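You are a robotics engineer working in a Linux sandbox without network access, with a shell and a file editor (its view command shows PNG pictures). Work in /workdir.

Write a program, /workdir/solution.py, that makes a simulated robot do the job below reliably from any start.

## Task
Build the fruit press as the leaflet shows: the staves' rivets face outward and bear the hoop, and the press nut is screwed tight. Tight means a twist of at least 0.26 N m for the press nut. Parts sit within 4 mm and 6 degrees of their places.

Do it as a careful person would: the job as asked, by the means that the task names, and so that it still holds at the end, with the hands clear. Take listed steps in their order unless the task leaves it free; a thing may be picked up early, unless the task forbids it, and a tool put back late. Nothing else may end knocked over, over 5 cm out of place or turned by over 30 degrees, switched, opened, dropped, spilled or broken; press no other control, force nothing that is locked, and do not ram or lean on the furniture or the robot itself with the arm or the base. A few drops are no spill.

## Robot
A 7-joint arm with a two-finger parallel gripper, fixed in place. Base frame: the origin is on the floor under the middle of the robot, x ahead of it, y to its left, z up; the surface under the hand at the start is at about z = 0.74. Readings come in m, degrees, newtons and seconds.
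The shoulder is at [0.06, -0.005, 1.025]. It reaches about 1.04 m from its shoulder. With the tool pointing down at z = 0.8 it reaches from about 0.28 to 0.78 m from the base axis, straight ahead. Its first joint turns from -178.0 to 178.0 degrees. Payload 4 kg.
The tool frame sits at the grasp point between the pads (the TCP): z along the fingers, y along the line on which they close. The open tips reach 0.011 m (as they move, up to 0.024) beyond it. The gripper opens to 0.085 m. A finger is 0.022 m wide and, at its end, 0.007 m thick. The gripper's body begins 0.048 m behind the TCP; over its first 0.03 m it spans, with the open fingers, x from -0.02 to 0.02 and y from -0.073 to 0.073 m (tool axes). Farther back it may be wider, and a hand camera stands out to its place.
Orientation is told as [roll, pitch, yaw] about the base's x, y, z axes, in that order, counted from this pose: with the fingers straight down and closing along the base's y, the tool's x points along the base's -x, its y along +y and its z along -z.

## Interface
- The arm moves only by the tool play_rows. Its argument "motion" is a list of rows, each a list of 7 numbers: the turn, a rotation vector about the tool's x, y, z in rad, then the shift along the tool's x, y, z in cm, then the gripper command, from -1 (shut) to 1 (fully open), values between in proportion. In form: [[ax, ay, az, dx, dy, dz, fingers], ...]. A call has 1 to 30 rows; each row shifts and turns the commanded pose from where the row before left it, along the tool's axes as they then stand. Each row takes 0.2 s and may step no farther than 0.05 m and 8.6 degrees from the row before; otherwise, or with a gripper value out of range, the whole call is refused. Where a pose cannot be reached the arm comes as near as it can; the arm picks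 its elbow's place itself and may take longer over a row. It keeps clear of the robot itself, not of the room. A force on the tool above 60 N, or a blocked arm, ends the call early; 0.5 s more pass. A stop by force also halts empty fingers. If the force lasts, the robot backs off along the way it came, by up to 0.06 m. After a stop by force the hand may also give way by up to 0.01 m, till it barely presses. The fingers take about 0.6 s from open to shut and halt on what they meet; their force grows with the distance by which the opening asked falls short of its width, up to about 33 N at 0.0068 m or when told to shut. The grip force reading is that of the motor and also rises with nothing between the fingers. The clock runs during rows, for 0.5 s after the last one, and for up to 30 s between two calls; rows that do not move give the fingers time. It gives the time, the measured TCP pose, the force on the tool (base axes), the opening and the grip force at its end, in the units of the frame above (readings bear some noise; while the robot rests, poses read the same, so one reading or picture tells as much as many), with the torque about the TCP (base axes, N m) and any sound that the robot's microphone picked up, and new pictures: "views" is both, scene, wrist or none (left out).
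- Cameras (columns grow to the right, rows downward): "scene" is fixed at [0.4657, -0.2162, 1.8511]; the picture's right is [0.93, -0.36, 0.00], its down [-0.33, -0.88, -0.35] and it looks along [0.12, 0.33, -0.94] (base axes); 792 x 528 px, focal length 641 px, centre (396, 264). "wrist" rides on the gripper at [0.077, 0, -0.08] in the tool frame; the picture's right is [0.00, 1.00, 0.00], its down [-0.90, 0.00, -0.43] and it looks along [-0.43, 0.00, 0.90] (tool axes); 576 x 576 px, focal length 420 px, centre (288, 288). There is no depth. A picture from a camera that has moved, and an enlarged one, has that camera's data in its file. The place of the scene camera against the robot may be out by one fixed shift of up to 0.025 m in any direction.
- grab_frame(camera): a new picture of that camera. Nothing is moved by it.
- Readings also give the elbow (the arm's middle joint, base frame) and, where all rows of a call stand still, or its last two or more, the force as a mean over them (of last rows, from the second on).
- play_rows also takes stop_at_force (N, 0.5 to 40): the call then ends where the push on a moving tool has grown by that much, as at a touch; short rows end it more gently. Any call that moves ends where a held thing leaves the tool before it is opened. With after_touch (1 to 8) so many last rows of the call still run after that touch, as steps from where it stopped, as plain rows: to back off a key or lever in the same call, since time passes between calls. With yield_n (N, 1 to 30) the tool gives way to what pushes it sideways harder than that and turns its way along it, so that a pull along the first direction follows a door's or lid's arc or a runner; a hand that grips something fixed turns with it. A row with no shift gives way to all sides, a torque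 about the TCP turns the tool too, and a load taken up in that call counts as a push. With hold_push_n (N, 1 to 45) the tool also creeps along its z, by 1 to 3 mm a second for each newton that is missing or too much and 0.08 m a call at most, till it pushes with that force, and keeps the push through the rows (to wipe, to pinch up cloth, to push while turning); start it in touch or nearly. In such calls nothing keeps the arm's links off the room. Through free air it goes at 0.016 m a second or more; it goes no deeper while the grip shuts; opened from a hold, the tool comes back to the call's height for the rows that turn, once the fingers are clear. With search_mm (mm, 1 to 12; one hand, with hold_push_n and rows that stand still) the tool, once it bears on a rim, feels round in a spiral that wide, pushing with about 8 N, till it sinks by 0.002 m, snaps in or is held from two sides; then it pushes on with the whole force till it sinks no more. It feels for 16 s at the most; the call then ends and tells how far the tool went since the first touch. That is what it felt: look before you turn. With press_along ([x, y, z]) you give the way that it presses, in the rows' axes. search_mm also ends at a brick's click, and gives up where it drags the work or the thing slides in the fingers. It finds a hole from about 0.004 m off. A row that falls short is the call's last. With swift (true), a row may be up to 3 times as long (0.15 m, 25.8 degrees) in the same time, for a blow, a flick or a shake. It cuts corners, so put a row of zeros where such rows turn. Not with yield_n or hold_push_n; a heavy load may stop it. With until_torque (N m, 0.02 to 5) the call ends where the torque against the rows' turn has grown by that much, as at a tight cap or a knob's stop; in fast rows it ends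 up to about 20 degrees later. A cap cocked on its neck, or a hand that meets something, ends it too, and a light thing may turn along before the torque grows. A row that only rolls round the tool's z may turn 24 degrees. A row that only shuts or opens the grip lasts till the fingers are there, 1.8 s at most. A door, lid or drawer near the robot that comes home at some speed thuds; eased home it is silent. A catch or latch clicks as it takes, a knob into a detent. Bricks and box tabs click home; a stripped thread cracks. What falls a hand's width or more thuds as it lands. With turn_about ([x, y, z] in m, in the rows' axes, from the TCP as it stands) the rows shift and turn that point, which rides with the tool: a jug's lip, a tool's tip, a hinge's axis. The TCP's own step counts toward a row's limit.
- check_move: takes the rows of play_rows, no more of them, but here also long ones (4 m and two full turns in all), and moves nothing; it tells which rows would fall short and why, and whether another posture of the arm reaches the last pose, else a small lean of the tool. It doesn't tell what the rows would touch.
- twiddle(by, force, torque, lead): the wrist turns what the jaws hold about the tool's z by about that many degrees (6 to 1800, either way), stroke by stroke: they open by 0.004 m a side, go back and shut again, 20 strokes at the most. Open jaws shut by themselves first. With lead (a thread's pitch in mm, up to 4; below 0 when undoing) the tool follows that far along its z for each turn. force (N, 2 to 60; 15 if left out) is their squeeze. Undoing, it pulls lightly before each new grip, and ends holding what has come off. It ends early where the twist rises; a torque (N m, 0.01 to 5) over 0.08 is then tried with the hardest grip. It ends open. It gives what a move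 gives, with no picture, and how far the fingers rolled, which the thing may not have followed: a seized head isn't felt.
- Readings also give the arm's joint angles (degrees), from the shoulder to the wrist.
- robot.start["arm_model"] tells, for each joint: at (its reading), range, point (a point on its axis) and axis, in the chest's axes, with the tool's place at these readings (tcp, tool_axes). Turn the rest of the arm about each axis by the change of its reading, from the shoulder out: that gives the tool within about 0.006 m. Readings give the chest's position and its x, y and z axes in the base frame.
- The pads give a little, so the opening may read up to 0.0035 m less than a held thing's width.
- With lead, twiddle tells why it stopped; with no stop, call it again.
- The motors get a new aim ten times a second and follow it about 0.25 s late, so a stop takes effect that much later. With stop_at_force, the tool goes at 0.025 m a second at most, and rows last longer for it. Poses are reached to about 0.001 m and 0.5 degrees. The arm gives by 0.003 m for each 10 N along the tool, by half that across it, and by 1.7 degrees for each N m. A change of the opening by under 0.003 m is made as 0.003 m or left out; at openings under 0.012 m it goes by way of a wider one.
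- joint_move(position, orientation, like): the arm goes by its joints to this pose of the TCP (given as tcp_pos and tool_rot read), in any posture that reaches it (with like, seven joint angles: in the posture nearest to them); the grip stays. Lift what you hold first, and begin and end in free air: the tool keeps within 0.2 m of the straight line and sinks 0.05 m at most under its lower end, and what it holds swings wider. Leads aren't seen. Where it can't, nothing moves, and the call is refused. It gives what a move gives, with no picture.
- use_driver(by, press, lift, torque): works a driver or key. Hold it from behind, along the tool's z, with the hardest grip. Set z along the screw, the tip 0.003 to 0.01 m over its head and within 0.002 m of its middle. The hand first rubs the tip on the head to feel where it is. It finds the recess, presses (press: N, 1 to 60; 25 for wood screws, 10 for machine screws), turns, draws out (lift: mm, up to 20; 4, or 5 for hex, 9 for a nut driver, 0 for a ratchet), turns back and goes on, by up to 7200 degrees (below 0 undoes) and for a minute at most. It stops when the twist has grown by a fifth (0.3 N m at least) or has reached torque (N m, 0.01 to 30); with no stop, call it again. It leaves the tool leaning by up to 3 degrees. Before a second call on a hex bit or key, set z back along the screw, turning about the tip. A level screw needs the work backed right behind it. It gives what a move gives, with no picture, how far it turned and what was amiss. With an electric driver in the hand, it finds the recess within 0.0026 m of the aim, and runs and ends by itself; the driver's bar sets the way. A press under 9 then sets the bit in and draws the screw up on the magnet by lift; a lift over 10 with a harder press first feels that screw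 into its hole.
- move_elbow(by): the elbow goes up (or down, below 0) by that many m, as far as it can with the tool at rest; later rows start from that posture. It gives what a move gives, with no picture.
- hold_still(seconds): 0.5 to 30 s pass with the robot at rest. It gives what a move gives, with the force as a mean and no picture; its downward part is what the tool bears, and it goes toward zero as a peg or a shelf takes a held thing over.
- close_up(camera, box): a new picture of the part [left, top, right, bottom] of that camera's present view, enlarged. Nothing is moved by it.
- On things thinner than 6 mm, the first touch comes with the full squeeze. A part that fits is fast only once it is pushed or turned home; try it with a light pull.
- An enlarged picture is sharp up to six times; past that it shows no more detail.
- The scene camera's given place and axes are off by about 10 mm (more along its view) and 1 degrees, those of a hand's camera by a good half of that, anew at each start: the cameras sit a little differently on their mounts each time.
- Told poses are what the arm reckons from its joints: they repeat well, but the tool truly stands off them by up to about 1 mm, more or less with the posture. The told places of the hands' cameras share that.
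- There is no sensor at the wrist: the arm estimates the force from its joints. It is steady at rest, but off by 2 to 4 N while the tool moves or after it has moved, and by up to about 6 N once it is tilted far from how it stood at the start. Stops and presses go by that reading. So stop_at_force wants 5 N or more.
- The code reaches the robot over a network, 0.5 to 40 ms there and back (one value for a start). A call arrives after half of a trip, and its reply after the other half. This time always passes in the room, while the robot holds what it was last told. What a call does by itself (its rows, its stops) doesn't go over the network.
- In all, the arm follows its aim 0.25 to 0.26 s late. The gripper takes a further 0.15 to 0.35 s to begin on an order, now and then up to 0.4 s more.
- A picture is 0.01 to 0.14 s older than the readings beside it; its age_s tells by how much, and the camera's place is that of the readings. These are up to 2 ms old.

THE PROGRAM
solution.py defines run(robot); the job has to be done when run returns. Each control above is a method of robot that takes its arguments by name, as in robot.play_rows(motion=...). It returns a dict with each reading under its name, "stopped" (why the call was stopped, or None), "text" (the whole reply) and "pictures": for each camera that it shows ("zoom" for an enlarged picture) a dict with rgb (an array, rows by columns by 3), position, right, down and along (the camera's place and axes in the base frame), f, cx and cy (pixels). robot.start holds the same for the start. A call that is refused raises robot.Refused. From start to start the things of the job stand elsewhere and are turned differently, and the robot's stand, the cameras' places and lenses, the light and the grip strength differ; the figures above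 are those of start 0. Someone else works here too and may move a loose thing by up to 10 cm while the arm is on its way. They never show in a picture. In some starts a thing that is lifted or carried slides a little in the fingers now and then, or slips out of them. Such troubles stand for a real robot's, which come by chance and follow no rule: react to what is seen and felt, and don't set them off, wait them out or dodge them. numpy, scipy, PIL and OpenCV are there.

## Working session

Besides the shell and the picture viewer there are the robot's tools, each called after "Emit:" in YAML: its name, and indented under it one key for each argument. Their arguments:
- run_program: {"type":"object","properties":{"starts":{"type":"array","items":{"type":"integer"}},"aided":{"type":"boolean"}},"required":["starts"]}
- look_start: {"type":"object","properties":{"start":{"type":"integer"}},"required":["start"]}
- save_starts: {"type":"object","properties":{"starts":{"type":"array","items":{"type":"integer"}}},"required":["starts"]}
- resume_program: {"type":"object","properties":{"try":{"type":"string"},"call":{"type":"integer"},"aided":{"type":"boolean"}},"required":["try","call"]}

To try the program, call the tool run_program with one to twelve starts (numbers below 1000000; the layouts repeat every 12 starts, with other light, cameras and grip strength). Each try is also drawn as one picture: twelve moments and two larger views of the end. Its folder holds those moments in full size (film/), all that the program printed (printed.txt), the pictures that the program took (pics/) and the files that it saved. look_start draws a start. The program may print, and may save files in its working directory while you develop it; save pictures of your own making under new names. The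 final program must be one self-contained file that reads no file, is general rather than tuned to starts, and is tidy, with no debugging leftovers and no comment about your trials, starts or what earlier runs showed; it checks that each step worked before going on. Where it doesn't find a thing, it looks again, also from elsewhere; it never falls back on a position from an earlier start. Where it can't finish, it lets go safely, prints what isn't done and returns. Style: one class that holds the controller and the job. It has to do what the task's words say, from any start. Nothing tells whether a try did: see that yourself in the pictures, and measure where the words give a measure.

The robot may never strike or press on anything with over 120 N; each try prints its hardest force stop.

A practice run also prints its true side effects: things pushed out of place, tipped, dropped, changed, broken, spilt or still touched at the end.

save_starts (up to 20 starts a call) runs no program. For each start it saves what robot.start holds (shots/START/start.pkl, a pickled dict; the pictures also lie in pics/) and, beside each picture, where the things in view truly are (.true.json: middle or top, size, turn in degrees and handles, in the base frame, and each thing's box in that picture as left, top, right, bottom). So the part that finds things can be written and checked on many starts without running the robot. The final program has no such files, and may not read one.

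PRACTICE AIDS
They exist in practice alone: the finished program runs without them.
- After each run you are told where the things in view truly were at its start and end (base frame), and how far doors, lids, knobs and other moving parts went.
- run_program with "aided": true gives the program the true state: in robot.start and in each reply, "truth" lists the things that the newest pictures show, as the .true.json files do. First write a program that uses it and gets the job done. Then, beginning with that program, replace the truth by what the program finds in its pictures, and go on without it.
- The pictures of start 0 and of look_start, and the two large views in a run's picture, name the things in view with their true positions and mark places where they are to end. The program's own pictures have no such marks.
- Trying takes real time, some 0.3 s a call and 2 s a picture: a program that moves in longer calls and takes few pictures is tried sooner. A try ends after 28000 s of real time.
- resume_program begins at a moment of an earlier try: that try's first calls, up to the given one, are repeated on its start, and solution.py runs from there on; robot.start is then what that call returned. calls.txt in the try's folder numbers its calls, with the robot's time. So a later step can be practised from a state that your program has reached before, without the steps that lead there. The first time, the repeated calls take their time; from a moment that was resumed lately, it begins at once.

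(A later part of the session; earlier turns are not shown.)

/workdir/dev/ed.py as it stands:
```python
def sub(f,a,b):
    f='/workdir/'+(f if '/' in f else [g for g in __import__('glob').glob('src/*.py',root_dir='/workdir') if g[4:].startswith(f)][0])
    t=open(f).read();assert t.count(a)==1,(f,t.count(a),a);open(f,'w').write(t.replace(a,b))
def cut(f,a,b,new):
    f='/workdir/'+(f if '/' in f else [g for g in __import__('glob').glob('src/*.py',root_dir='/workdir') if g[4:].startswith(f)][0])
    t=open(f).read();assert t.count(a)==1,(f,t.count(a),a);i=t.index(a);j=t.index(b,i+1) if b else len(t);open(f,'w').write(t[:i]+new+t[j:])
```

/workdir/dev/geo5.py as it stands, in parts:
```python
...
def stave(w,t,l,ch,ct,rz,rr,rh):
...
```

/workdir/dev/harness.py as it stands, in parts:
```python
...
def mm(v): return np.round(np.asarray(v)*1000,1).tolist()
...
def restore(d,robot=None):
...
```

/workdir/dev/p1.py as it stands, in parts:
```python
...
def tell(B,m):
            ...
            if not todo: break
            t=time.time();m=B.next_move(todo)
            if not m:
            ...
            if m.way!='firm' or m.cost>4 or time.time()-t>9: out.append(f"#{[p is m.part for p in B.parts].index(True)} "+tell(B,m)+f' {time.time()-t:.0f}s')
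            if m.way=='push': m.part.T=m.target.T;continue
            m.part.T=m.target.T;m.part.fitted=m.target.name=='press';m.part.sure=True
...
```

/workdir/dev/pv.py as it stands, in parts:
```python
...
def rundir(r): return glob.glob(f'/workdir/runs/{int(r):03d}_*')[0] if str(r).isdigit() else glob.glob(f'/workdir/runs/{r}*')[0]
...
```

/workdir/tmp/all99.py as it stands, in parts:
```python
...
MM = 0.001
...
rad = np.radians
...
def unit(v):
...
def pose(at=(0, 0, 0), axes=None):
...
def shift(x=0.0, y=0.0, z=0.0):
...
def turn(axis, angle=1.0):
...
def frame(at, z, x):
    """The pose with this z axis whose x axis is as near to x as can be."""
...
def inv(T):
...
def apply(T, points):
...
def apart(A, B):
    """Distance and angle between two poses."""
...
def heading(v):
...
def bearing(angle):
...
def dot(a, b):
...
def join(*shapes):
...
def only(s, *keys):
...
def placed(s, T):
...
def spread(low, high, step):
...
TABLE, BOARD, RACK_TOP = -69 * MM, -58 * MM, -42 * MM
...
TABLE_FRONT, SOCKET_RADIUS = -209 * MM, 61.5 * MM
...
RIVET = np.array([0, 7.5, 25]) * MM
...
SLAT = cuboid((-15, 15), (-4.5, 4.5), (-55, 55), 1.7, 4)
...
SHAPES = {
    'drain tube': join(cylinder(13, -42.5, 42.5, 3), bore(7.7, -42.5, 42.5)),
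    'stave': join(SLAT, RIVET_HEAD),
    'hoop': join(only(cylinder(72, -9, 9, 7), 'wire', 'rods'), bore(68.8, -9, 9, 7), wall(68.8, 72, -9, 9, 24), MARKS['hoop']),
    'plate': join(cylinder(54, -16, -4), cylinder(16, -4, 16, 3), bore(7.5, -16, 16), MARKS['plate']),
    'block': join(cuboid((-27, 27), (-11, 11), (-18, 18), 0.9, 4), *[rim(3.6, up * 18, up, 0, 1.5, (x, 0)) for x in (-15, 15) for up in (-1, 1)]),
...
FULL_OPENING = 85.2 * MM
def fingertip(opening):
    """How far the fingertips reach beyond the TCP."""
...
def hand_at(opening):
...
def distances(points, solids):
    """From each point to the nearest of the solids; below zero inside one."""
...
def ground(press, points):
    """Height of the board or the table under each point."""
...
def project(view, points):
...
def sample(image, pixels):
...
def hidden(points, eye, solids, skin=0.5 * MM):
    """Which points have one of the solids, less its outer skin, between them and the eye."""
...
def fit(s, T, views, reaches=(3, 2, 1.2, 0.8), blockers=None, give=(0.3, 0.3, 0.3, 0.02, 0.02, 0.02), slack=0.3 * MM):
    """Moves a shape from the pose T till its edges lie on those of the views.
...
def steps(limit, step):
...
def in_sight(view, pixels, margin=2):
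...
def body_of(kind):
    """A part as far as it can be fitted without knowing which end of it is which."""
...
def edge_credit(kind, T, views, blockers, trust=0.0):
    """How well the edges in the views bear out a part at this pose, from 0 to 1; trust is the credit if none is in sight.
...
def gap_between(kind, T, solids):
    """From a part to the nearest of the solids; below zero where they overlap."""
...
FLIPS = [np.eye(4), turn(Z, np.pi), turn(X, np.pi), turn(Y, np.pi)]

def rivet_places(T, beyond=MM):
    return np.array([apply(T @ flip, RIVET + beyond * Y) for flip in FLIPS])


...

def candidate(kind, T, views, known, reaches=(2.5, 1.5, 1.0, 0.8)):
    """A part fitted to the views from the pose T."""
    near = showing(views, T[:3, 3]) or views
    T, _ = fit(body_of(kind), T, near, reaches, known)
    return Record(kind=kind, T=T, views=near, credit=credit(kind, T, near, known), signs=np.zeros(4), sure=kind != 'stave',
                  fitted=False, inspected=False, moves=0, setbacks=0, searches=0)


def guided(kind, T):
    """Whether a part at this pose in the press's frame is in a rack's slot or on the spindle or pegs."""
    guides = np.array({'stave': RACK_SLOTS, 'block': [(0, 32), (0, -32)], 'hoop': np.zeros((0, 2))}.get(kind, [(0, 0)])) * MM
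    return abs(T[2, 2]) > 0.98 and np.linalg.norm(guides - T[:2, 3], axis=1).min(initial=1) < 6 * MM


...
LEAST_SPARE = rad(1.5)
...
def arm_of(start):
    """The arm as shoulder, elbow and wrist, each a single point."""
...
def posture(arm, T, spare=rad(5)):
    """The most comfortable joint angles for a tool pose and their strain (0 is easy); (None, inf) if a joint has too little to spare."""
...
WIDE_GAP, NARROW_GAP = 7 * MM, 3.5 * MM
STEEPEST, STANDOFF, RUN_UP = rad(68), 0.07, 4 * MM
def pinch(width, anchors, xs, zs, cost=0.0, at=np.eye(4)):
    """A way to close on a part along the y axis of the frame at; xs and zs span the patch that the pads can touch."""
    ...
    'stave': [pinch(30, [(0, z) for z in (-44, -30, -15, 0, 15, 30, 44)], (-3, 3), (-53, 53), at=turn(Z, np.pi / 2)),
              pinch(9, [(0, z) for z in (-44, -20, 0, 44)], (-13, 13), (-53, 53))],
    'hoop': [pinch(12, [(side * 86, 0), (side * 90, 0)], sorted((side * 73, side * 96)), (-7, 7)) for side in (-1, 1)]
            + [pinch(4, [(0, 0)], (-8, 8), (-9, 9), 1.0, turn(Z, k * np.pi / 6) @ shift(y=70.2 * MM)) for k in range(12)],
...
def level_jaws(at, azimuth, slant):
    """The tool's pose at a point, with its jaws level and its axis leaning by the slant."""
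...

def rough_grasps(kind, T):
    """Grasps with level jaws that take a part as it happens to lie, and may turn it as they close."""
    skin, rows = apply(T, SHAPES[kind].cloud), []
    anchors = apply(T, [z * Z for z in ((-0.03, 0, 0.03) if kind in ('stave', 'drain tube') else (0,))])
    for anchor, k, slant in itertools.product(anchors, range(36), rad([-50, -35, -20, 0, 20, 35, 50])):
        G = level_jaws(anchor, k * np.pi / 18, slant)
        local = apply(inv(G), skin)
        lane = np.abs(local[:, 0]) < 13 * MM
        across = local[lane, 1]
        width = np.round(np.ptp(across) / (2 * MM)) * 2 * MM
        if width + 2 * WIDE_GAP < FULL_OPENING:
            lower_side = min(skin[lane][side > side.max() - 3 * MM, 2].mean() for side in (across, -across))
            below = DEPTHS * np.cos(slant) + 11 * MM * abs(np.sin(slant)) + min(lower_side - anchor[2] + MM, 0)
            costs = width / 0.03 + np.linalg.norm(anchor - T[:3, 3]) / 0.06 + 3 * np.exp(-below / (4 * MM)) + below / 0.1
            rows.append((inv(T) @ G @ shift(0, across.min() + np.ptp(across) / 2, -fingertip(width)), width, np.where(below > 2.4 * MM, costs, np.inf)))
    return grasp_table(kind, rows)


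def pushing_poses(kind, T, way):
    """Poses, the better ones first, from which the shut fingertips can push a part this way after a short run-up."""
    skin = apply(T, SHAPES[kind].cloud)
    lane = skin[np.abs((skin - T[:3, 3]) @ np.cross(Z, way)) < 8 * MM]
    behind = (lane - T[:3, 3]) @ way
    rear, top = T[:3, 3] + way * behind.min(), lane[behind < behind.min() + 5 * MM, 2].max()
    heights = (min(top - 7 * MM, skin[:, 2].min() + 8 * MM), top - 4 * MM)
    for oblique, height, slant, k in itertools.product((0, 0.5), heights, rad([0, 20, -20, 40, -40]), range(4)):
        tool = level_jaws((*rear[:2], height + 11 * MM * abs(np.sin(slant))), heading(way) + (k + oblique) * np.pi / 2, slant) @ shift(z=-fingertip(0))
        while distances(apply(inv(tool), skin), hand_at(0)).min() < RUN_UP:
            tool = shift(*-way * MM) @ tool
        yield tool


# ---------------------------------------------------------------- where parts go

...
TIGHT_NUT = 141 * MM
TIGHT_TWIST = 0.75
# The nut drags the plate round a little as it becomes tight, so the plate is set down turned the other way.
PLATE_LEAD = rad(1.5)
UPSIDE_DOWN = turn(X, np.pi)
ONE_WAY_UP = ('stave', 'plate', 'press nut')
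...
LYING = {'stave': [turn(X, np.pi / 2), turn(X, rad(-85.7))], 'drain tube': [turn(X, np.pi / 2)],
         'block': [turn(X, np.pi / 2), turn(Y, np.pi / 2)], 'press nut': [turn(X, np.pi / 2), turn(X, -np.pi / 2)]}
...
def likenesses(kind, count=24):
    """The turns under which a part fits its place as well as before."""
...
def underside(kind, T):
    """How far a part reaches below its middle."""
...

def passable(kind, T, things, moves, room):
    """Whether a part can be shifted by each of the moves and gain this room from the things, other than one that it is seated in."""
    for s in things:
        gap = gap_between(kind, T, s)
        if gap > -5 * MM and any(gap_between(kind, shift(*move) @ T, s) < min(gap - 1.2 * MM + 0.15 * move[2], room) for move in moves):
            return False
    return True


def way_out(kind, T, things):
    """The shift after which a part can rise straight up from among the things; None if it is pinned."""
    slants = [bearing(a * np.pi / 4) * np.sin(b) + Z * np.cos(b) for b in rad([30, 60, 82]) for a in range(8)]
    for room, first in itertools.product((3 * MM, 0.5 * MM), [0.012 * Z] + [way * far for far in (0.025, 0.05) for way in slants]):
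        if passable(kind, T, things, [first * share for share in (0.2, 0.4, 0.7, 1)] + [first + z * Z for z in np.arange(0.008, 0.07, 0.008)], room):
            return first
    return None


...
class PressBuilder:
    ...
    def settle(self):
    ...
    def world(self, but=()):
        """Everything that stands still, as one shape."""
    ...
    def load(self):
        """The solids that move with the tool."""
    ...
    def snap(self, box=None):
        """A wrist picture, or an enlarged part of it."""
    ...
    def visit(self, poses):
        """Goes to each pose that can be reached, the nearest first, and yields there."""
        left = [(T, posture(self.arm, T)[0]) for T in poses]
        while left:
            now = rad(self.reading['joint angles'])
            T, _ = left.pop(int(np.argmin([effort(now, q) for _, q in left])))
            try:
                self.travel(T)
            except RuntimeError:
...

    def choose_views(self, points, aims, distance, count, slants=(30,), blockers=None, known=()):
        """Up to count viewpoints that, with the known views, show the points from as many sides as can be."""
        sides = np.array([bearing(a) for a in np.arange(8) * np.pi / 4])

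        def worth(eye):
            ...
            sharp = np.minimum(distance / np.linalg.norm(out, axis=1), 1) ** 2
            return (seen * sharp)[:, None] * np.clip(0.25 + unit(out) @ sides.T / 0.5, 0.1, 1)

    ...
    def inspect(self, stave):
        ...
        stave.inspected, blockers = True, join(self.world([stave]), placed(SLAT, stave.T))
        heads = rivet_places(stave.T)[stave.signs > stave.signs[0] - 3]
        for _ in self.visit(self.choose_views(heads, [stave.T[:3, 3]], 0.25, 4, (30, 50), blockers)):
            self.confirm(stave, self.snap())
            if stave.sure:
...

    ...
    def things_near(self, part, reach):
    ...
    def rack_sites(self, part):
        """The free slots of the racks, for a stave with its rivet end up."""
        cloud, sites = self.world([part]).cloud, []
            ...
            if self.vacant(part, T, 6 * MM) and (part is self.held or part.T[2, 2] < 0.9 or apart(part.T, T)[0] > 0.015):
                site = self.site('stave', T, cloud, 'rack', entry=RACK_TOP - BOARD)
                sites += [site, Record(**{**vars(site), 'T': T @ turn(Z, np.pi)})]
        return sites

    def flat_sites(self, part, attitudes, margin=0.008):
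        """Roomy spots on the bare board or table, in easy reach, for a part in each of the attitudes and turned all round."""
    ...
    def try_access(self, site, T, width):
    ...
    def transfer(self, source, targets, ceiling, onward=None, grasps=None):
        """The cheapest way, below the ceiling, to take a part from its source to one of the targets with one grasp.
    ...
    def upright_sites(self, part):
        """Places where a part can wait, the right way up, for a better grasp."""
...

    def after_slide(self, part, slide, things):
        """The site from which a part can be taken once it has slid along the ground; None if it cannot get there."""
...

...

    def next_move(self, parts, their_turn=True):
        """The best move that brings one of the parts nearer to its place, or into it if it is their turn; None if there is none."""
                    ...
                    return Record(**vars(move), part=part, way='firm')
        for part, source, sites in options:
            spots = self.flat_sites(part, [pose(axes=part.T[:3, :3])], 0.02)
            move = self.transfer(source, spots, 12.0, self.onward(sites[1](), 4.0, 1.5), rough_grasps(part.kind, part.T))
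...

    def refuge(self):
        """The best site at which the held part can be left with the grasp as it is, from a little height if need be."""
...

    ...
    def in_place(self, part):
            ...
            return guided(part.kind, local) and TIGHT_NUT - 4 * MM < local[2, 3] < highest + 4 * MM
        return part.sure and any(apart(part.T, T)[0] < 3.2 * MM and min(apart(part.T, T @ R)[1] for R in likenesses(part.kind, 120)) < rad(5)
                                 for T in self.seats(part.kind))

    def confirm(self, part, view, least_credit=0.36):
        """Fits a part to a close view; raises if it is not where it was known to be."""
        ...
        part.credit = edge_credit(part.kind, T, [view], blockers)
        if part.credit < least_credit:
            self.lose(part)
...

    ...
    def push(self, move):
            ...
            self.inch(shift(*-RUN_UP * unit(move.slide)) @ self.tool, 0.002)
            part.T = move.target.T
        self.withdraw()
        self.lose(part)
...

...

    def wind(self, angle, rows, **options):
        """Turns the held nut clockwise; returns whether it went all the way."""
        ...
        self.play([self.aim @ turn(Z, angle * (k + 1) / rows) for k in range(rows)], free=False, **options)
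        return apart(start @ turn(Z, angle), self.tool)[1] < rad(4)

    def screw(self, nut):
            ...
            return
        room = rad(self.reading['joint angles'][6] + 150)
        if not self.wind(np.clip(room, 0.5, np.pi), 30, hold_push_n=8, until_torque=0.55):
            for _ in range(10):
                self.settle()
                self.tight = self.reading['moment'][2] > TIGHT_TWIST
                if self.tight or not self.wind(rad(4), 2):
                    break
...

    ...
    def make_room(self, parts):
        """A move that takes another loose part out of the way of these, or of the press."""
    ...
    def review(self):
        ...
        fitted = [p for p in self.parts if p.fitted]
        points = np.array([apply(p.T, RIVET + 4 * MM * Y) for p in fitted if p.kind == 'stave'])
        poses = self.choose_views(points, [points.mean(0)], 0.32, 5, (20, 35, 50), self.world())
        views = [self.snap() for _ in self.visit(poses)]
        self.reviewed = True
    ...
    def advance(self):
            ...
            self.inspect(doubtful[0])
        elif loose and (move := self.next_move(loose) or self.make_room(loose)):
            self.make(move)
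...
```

View /workdir/tmp/pv.png

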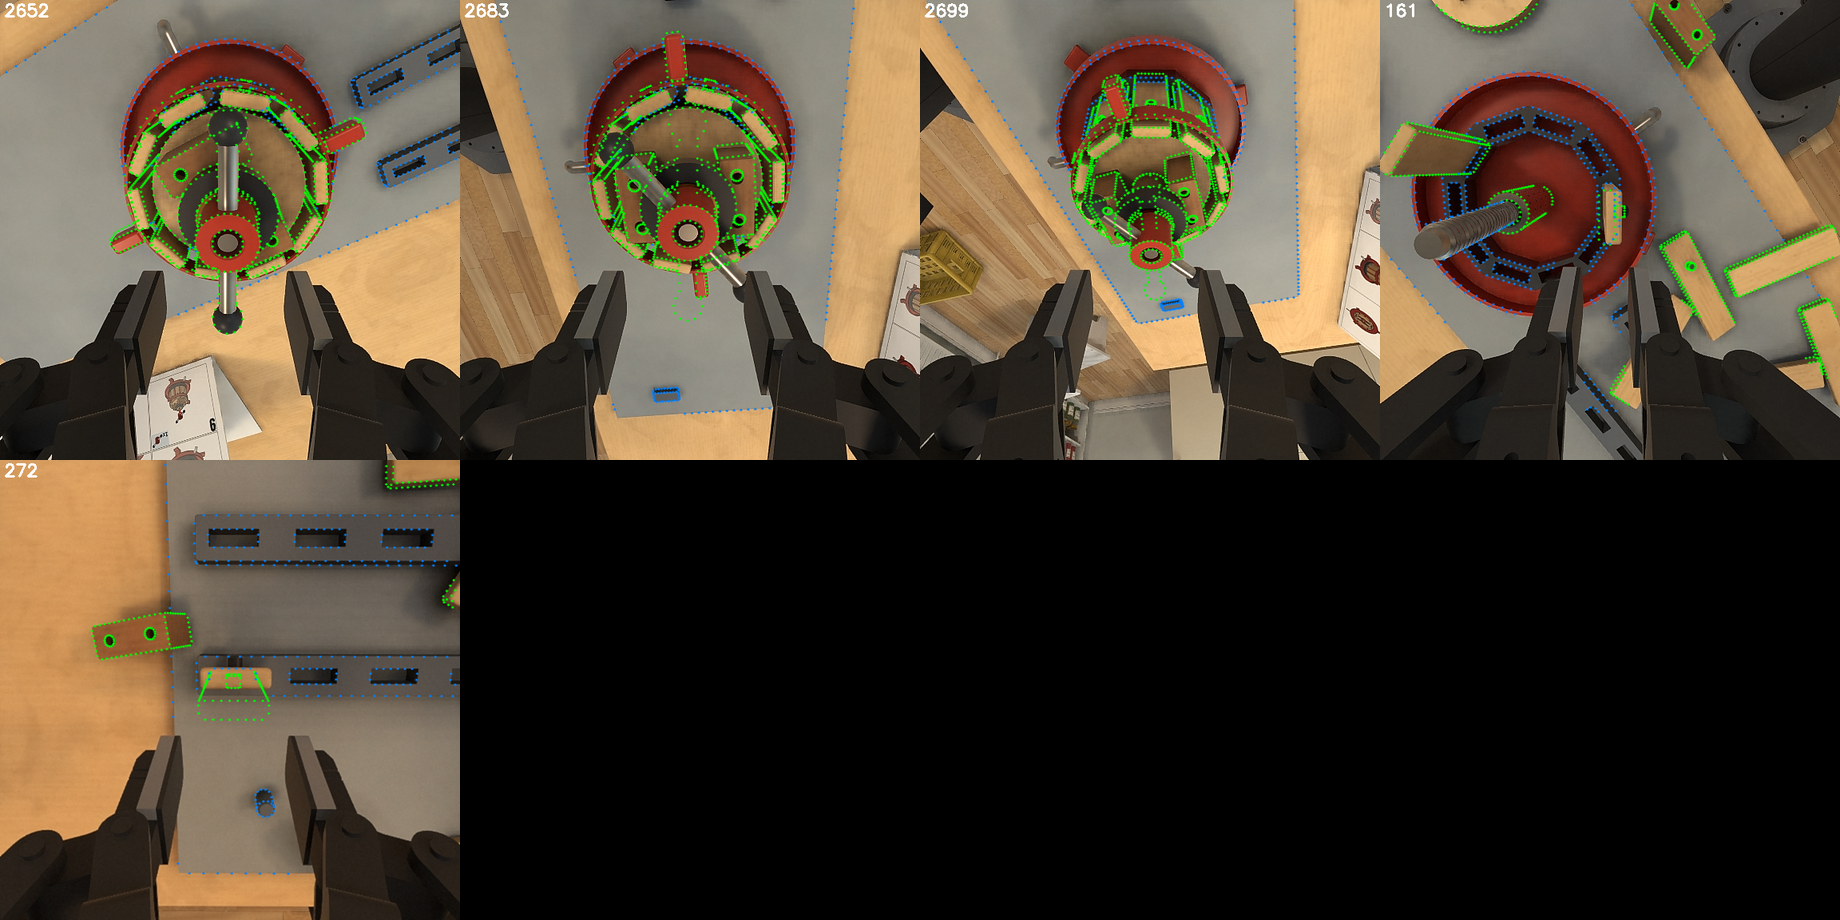

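```bash
cd /workdir/dev; cat > e1.py <<'E'
from ed import *
# rivets
cut('36','def rivet_places(T, beyond=MM):','def candidate(','''def rivet_places(T, beyond=MM, along=0.0):
    return np.array([apply(T @ flip, RIVET + beyond * Y + along * Z) for flip in FLIPS])


def read_rivet(stave, views, known):
    """Adds up what the views show for and against each way round of a stave, and turns its pose the likeliest way.

    A rivet is a dark grey spot between light flanks."""
    spots = np.array([rivet_places(stave.T, MM, along * MM) for along in (0, 9, -9, 13, -13)])
    solids, signs = join(only(known, 'boxes', 'drums'), placed(only(SLAT, 'boxes'), stave.T)), stave.signs.copy()
    for view in views:
        pixels, depth = project(view, spots)
        colours = sample(view.light, pixels) - view.grey
        (red, green, _), flanks = colours[0].T, np.maximum(colours[1:3], colours[3:]).min(0)
        dark = np.minimum((-0.5 - green) / 0.25, (0.2 - red + green) / 0.1)
        distinct = np.clip(np.minimum((flanks[:, 1] - green - 0.25) / 0.35, (flanks[:, 0] + 0.4) / 0.15), 0, 1)
        seen = in_sight(view, pixels[0]) & ~hidden(spots[0], view.eye[:3, 3], solids, -1.5 * MM)
        signs += seen * np.clip(0.3 / depth[0], 1, 1.5) * np.clip(dark, -1.5, distinct)
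    gaps = distances(rivet_places(stave.T, 3 * MM), known)
    best = np.argmax(signs + 0.4 * (np.abs(gaps) < 1.5 * MM) - np.clip(-gaps / MM - 1.5, 0, 1.2) + [0.1, 0, 0, 0])
    stave.T, stave.signs = stave.T @ FLIPS[best], np.clip(signs[np.arange(4) ^ best], -5, 5)
    stave.sure = signs[best] > max(2.5 + stave.signs[1:].max(), -0.5)


''')
sub('36','''    return abs(T[2, 2]) > 0.98 and np.linalg.norm(guides - T[:2, 3], axis=1).min(initial=1) < 6 * MM
''','''    foot = T[:2, 3] - T[:2, 2] * np.sign(T[2, 2]) * 0.047 * (kind == 'stave')
    return abs(T[2, 2]) > 0.98 and np.linalg.norm(guides - foot, axis=1).min(initial=1) < 6 * MM
''')
sub('50','''left = [(T, posture(self.arm, T)[0]) for T in poses]''','''left = [(T, posture(self.arm, T, LEAST_SPARE)[0]) for T in poses]''')
sub('50','''blockers=None, known=()):
        """Up to count viewpoints that, with the known views, show the points from as many sides as can be."""''','''blockers=None, known=(), faces=None):
        """Up to count viewpoints that, with the known views, show the points from as many sides as can be.

        faces are the directions in which the points look, if they lie on flat faces."""''')
sub('50','''            return (seen * sharp)[:, None]''','''            if faces is not None:
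                sharp *= np.clip(dot(unit(out), faces) / 0.3, 0.05, 1)
            return (seen * sharp)[:, None]''')
cut('50','''        heads = rivet_places(stave.T)[''','''            self.confirm(stave, self.snap())''','''        open_ways = stave.signs > stave.signs[0] - 3
        heads, faces = rivet_places(stave.T)[open_ways], np.array([stave.T @ flip for flip in FLIPS])[open_ways, :3, 1]
        for _ in self.visit(self.choose_views(heads, [stave.T[:3, 3]], 0.25, 4, (15, 30, 50), blockers, faces=faces)):
''')
sub('70','''        points = np.array([apply(p.T, RIVET + 4 * MM * Y) for p in fitted if p.kind == 'stave'])
        poses = self.choose_views(points, [points.mean(0)], 0.32, 5, (20, 35, 50), self.world())
''','''        staves = np.array([p.T for p in fitted if p.kind == 'stave'])
        heads = np.array([apply(T, RIVET + 4 * MM * Y) for T in staves])
        poses = self.choose_views(heads, [heads.mean(0)], 0.32, 5, (20, 35, 50), self.world(), faces=staves[:, :3, 1])
''')
sub('55','''        """The free slots of the racks, for a stave with its rivet end up."""''','''        """The free slots of the racks, for a stave with its rivet end up; toward the robot if it could not be seen."""''')
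sub('55','''                site = self.site('stave', T, cloud, 'rack', entry=RACK_TOP - BOARD)
''','''                site = self.site('stave', T, cloud, 'rack', 1.5 * (part.inspected and not part.sure), RACK_TOP - BOARD)
''')
sub('55','''Record(**{**vars(site), 'T': T @ turn(Z, np.pi)})]''','''Record(**{**vars(site), 'T': T @ turn(Z, np.pi), 'cost': 0.0})]''')
# settling by itself
cut('60','''    def confirm(self, part''','''        if part.credit < least_credit:''','''    def strayings(self, part):
        """Poses to which a part may have strayed by itself: a stave leans in its slot, the nut slips round in the fingers."""
        if part.views or abs(part.T[2, 2]) < 0.98:
            return []
        if part.kind == 'stave':
            foot = shift(z=-0.047 * np.sign(part.T[2, 2]))
            return [part.T @ foot @ turn(X, angle) @ inv(foot) for angle in rad(steps(2.6 if self.in_press(part) else 8, 1.3))]
        return [part.T @ turn(Z, angle) for angle in rad(np.arange(0, 180, 4)) if part.kind == 'press nut']

    def in_press(self, part):
        return np.linalg.norm((part.T - self.press)[:2, 3]) < 0.07

    def confirm(self, part, view, least_credit=0.36):
        """Fits a part to a close view; raises if it is not where it was known to be."""
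        blockers = self.world([part])
        give = (0.05,) * 3 + (0.002,) * 3 if part.views else (0.006, 0.006, 0.02) + ((3e-4, 3e-4, 6e-4) if self.in_press(part) else (8e-4, 8e-4, 2e-4))

        def settled(start):
            T, _ = fit(body_of(part.kind), start, [view] + part.views, (2, 1.2, 0.8), blockers, give)
            return edge_credit(part.kind, T, [view], blockers), T

        best = settled(part.T)
        if best[0] < 0.7:
            best = max([best] + [(credit_there - 0.04, T) for credit_there, T in map(settled, self.strayings(part))], key=lambda pair: pair[0])
        part.credit, T = best
''')
sub('60','''for R in likenesses(part.kind, 120)) < rad(5)''','''for R in likenesses(part.kind, 120)) < rad(5.3)''')
sub('45','PLATE_LEAD = rad(1.5)','PLATE_LEAD = rad(2.3)')
sub('45','TIGHT_TWIST = 0.75','TIGHT_TWIST = 0.62')
sub('60','''            for _ in range(10):
                self.settle()''','''            for _ in range(30):
                self.settle()''')
sub('60','not self.wind(rad(4), 2):','not self.wind(rad(3), 2):')
sub('60','''return apart(start @ turn(Z, angle), self.tool)[1] < rad(4)''','''return apart(start @ turn(Z, angle), self.tool)[1] < rad(4) and self.wrist_room() > 0''')
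sub('60','''        room = rad(self.reading['joint angles'][6] + 150)
        if not self.wind(np.clip(room, 0.5, np.pi), 30,''','''        if not self.wind(np.clip(self.wrist_room() - rad(8), 0.5, np.pi), 30,''')
sub('60','''    def wind(self, angle''','''    def wrist_room(self):
        """How far the wrist can still turn clockwise."""
        return rad(self.reading['joint angles'][6] - 2) - self.arm.limits[6, 0]

    def wind(self, angle''')
# rivet pinch
sub('45','''              pinch(9, [(0, z) for z in (-44, -20, 0, 44)], (-13, 13), (-53, 53))],''','''              pinch(9, [(0, z) for z in (-44, -20, 0, 44)], (-13, 13), (-53, 53))]
             + [pinch(7, [(0, 0)], (0, 0), (-3, 3), 2.0, frame(RIVET, Y, X) @ turn(Z, k * np.pi / 6)) for k in range(6)],''')
# pushes
cut('45','def pushing_poses(kind, T, way):','# ---------------------------------------------------------------- where parts go','''def pushed(T, way, offset, far):
    """The pose of a part after a push this way; one that is offset to the left of the middle swings it about its other end."""
    if not offset:
        return shift(*way * far) @ T
    pivot = T[:3, 3] - np.sign(offset) * 0.05 * np.cross(Z, way)
    return shift(*pivot) @ turn(Z, -np.arctan(far / (offset + np.sign(offset) * 0.05))) @ shift(*-pivot) @ T


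def pushing_poses(kind, T, after, way, offset):
    """Poses, the better ones first, from which the shut fingertips can push a part from T to after, with a short run-up."""
    skin, left = apply(T, SHAPES[kind].cloud), np.cross(Z, way)
    ahead = np.where(np.abs((skin - T[:3, 3]) @ left - offset) < 8 * MM, (skin - T[:3, 3]) @ way, 1)
    spot = T[:3, 3] + way * ahead.min() + left * offset
    top = min(apply(P, SHAPES[kind].cloud[ahead < ahead.min() + 5 * MM])[:, 2].max() for P in (T, after))
    heights = (min(top - 7 * MM, skin[:, 2].min() + 8 * MM), top - 3 * MM)
    for oblique, height, slant, k in itertools.product((0, 0.5), heights, rad([0, 20, -20, 40, -40]), range(4)):
        tool = level_jaws((*spot[:2], height + 11 * MM * abs(np.sin(slant))), heading(way) + (k + oblique) * np.pi / 2, slant) @ shift(z=-fingertip(0))
        while distances(apply(inv(tool), skin), hand_at(0)).min() < RUN_UP:
            tool = shift(*-way * MM) @ tool
        yield tool


''')
cut('45','def passable(','def way_out(','''def passable(kind, T, things, poses, room):
    """Whether a part can go from T through the poses and gain this room from the things, other than one that it is seated in."""
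    for s in things:
        gap = gap_between(kind, T, s)
        if gap > -5 * MM and any(gap_between(kind, P, s) < min(gap - 1.2 * MM + 0.15 * (P - T)[2, 3], room) for P in poses):
            return False
    return True


''')
sub('45','''        if passable(kind, T, things, [first * share for share in (0.2, 0.4, 0.7, 1)] + [first + z * Z for z in np.arange(0.008, 0.07, 0.008)], room):
''','''        moves = [first * share for share in (0.2, 0.4, 0.7, 1)] + [first + z * Z for z in np.arange(0.008, 0.07, 0.008)]
        if passable(kind, T, things, [shift(*move) @ T for move in moves], room):
''')
sub('45','def rough_grasps(kind, T):','def rough_grasps(kind, T, widest):')
sub('45','if width + 2 * WIDE_GAP < FULL_OPENING:','if width <= min(widest, FULL_OPENING - 2 * WIDE_GAP):')
sub('45','''UPSIDE_DOWN = turn''','''# A rough grasp of a stave that is wider than this swings it a long way round.
NARROW_GRASP = 47 * MM
UPSIDE_DOWN = turn''')
cut('55','    def after_slide(','    def next_move(','''    def at_rest(self, part, T, things):
        """The pose in which a part that has slid to T comes to lie."""
        if part.kind != 'stave':
            return T
        R = LYING['stave'][int(T[2, 1] < 0)]
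        flat = shift(*T[:2, 3], ground(self.press, T[:3, 3]) + underside('stave', R)) @ turn(Z, heading(T[:3, 2]) - heading(R[:3, 2])) @ R
        return flat if min(gap_between('stave', flat, s) for s in things) > -MM else T

    def pushes(self, part):
        """The pushes that nothing is in the way of, as the way, the offset, the length and the poses before and after its last stretch."""
        things, lying = self.things_near(part, 0.35), abs(part.T[2, 2]) < 0.7
        length = heading(part.T[:3, 2 if lying else 0])
        end = {'stave': 0.044, 'drain tube': 0.032}.get(part.kind, 0) * lying
        straight = [(k, 0) for k in range(4)] + [(k, side * end) for k in (1, 3) for side in (-1, 1) if end]
        for lines in (straight, [(k + 0.5, 0) for k in range(4)]):
            for far, (k, offset) in itertools.product((0.008, 0.016, 0.03, 0.05, 0.075, 0.11, 0.16), lines):
                way = bearing(length + k * np.pi / 2)
                poses = [pushed(part.T, way, offset, d) for d in spread(0, 1.1 * far + 2 * MM, 7 * MM)]
                on_table = apply(inv(self.press), poses[-1][:3, 3])[1] > TABLE_FRONT + 0.03
                if on_table and (far < 0.06 or not offset) and passable(part.kind, part.T, things, poses, 0):
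                    yield way, offset, 1.05 * far + MM, [self.at_rest(part, T, things) for T in (pushed(part.T, way, offset, far), poses[-1])]

    def push_for(self, part, promising=True):
        """A push along the ground after which a part can be grasped; if not promising, any long one that leaves it in reach."""
        cloud = self.world([part]).cloud
        spots = self.flat_sites(part, LYING['stave'] if part.kind == 'stave' else [pose(axes=part.T[:3, :3])])

        def graspable(T):
            site = self.source(part, T)
            return site and (self.transfer(site, spots, 5.0) or self.transfer(site, spots, 4.0, grasps=rough_grasps(part.kind, T, NARROW_GRASP)))

        for way, offset, far, afters in self.pushes(part):
            if not promising and (far < 0.03 or np.hypot(*afters[1][:2, 3]) > max(np.hypot(*part.T[:2, 3]) + 0.015, 0.7)):
                continue
            site = self.site(part.kind, part.T, cloud, 'push', lifts=[way * (far + RUN_UP)])
            for tool in pushing_poses(part.kind, part.T, afters[1], way, offset):
                _, depth, cost = self.try_access(site, tool, 0.0) or (-1, -1, np.inf)
                if depth >= 0 and cost < 1.5:
                    if not promising or all(map(graspable, afters)):
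                        return Record(part=part, grasp=inv(part.T) @ tool, slide=site.lifts[0], after=afters[0], way='push')
                    break
        return None

    def rough_move(self, part, widest):
        """A move that takes a part as it lies to a roomy spot."""
        source = self.source(part, part.T)
        spots, onward = self.flat_sites(part, [pose(axes=part.T[:3, :3])], 0.02), self.onward(self.upright_sites(part), 4.0, 1.5)
        move = source and self.transfer(source, spots, 12.0, onward, rough_grasps(part.kind, part.T, widest))
        return move and Record(**vars(move), part=part, way='rough')

''')
cut('55','''        for part, source, sites in options:
            spots =''','    def refuge(','''        resorts = (lambda p: self.rough_move(p, NARROW_GRASP if p.kind == 'stave' else FULL_OPENING), self.push_for,
                   lambda p: self.rough_move(p, FULL_OPENING))
        return next(filter(None, (resort(part) for resort in resorts for part in parts)), None)

''')
sub('60','part.T = move.target.T\n','part.T = move.after\n')
sub('70','''        elif loose and (move := self.next_move(loose) or self.make_room(loose)):''','''        elif loose and (move := self.next_move(loose) or self.make_room(loose) or self.push_for(loose[0], False)):''')
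sub('dev/p1.py','m.part.T=m.target.T;continue','m.part.T=m.after;continue')
sub('dev/p1.py','m=B.next_move(todo)','m=B.next_move(todo) or B.make_room(todo) or B.push_for(todo[0],False)')
E
python3 e1.py; rm e1.py; cat > k3.py <<'E'
from pv import *
from p1 import tell
print(np.degrees(arm_of(pickle.load(open('/workdir/shots/0/start.pkl','rb'))).limits)[6])
for f in ('1447','1475'):
    B=restore(pickle.load(open(rundir('022_start13')+f'/ck/{f}.pkl','rb')))
    for _ in range(4):
        p=[p for p in B.parts if p.kind=='stave' and not p.fitted][0]
        t=time.time();m=B.next_move([p]) or B.push_for(p,False);print(mm(apply(inv(B.press),p.T[:3,3])),(B.press[:3,:3].T@p.T[:3,2]).round(2),m and tell(B,m),m and mm(m.grasp[:3,3]),round(time.time()-t))
        if not m or m.way!='push':break
        p.T=m.after
E
python3 k3.py
```

```text
[-175.  175.]Traceback (most recent call last):
  File "/workdir/dev/k3.py", line 8, in <module>
    t=time.time();m=B.next_move([p]) or B.push_for(p,False);print(mm(apply(inv(B.press),p.T[:3,3])),(B.press[:3,:3].T@p.T[:3,2]).round(2),m and tell(B,m),m and mm(m.grasp[:3,3]),round(time.time()-t))
                    ~~~~~~~~~~~^^^^^
  File "<string>", line 82, in next_move
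  File "<string>", line 36, in checkpoint
AttributeError: 'NoneType' object has no attribute 'n'
```

```bash
cd /workdir; ls; ls dev src runs; cat dev/k3.py; wc -l src/*; df -h /workdir | tail -1
```

```text
data
dev
mont.py
pics
runs
shots
solution.py
src
start0
tmp
dev:
b1.py
ba.py
both.sh
build.py
ck
d1.py
d2.py
d3.py
d4.py
d5.py
d6.py
d7.py
d8.py
ed.py
ex_base.py
g1.py
geo.py
geo1.py
geo2.py
geo3.py
geo4.py
geo5.py
geo6.py
grip.py
h1.py
h2.py
harness.py
he8.pkl
he8_0.99.pkl
he8_0.995.pkl
he8_1.pkl
k1.py
k2.py
k3.py
lib.py
n1.py
n2.py
n3.py
n4.py
p1.py
p2.py
p3.py
p4.py
pick.py
plot.py
pv.py
pv2.py
pv3.py
r1.py
r2.py
r3.py
r4.py
r5.py
r6.py
r7.py
res.sh
seg.sh
show.py
st.py
sum.sh
t0.py
t1.py
t2.py
t3.py
t_arm.py
t_prec.py
t_survey.py
t_under.py
v1.py
v2.py
v3.py
v4.py
v5.py
v6.py
v7.py

runs:
002_start1
003_start0
004_start8
005_start9
006_start9
007_start0
008_start1
008_start10
008_start11
008_start2
008_start3
008_start4
008_start5
008_start6
008_start7
008_start8
008_start9
009_start11
010_start7
011_start7
012_start7
013_start7
014_start0
014_start1
014_start2
014_start3
014_start4
014_start7
015_start7
016_start7
017_start7
018_start7
019_start7
020_start7
021_start10
021_start2
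021_start3
021_start7
022_start12
022_start13
022_start16
022_start18
022_start22
022_start23

src:
10_math.py
20_shapes.py
25_things.py
30_vision.py
32_search.py
34_find.py
36_parts.py
40_arm.py
45_grasps.py
50_class.py
55_plan.py
60_act.py
70_job.py
from pv import *
from p1 import tell
print(np.degrees(arm_of(pickle.load(open('/workdir/shots/0/start.pkl','rb'))).limits)[6])
for f in ('1447','1475'):
    B=restore(pickle.load(open(rundir('022_start13')+f'/ck/{f}.pkl','rb')))
    for _ in range(4):
        p=[p for p in B.parts if p.kind=='stave' and not p.fitted][0]
        t=time.time();m=B.next_move([p]) or B.push_for(p,False);print(mm(apply(inv(B.press),p.T[:3,3])),(B.press[:3,:3].T@p.T[:3,2]).round(2),m and tell(B,m),m and mm(m.grasp[:3,3]),round(time.time()-t))
        if not m or m.way!='push':break
        p.T=m.after
    83 src/10_math.py
   102 src/20_shapes.py
   141 src/25_things.py
   204 src/30_vision.py
   123 src/32_search.py
    22 src/34_find.py
   377 src/36_parts.py
    93 src/40_arm.py
   211 src/45_grasps.py
   332 src/50_class.py
   268 src/55_plan.py
   260 src/60_act.py
    93 src/70_job.py
  2309 total
/dev/vda        252G  5.3G   76G   7% /
```

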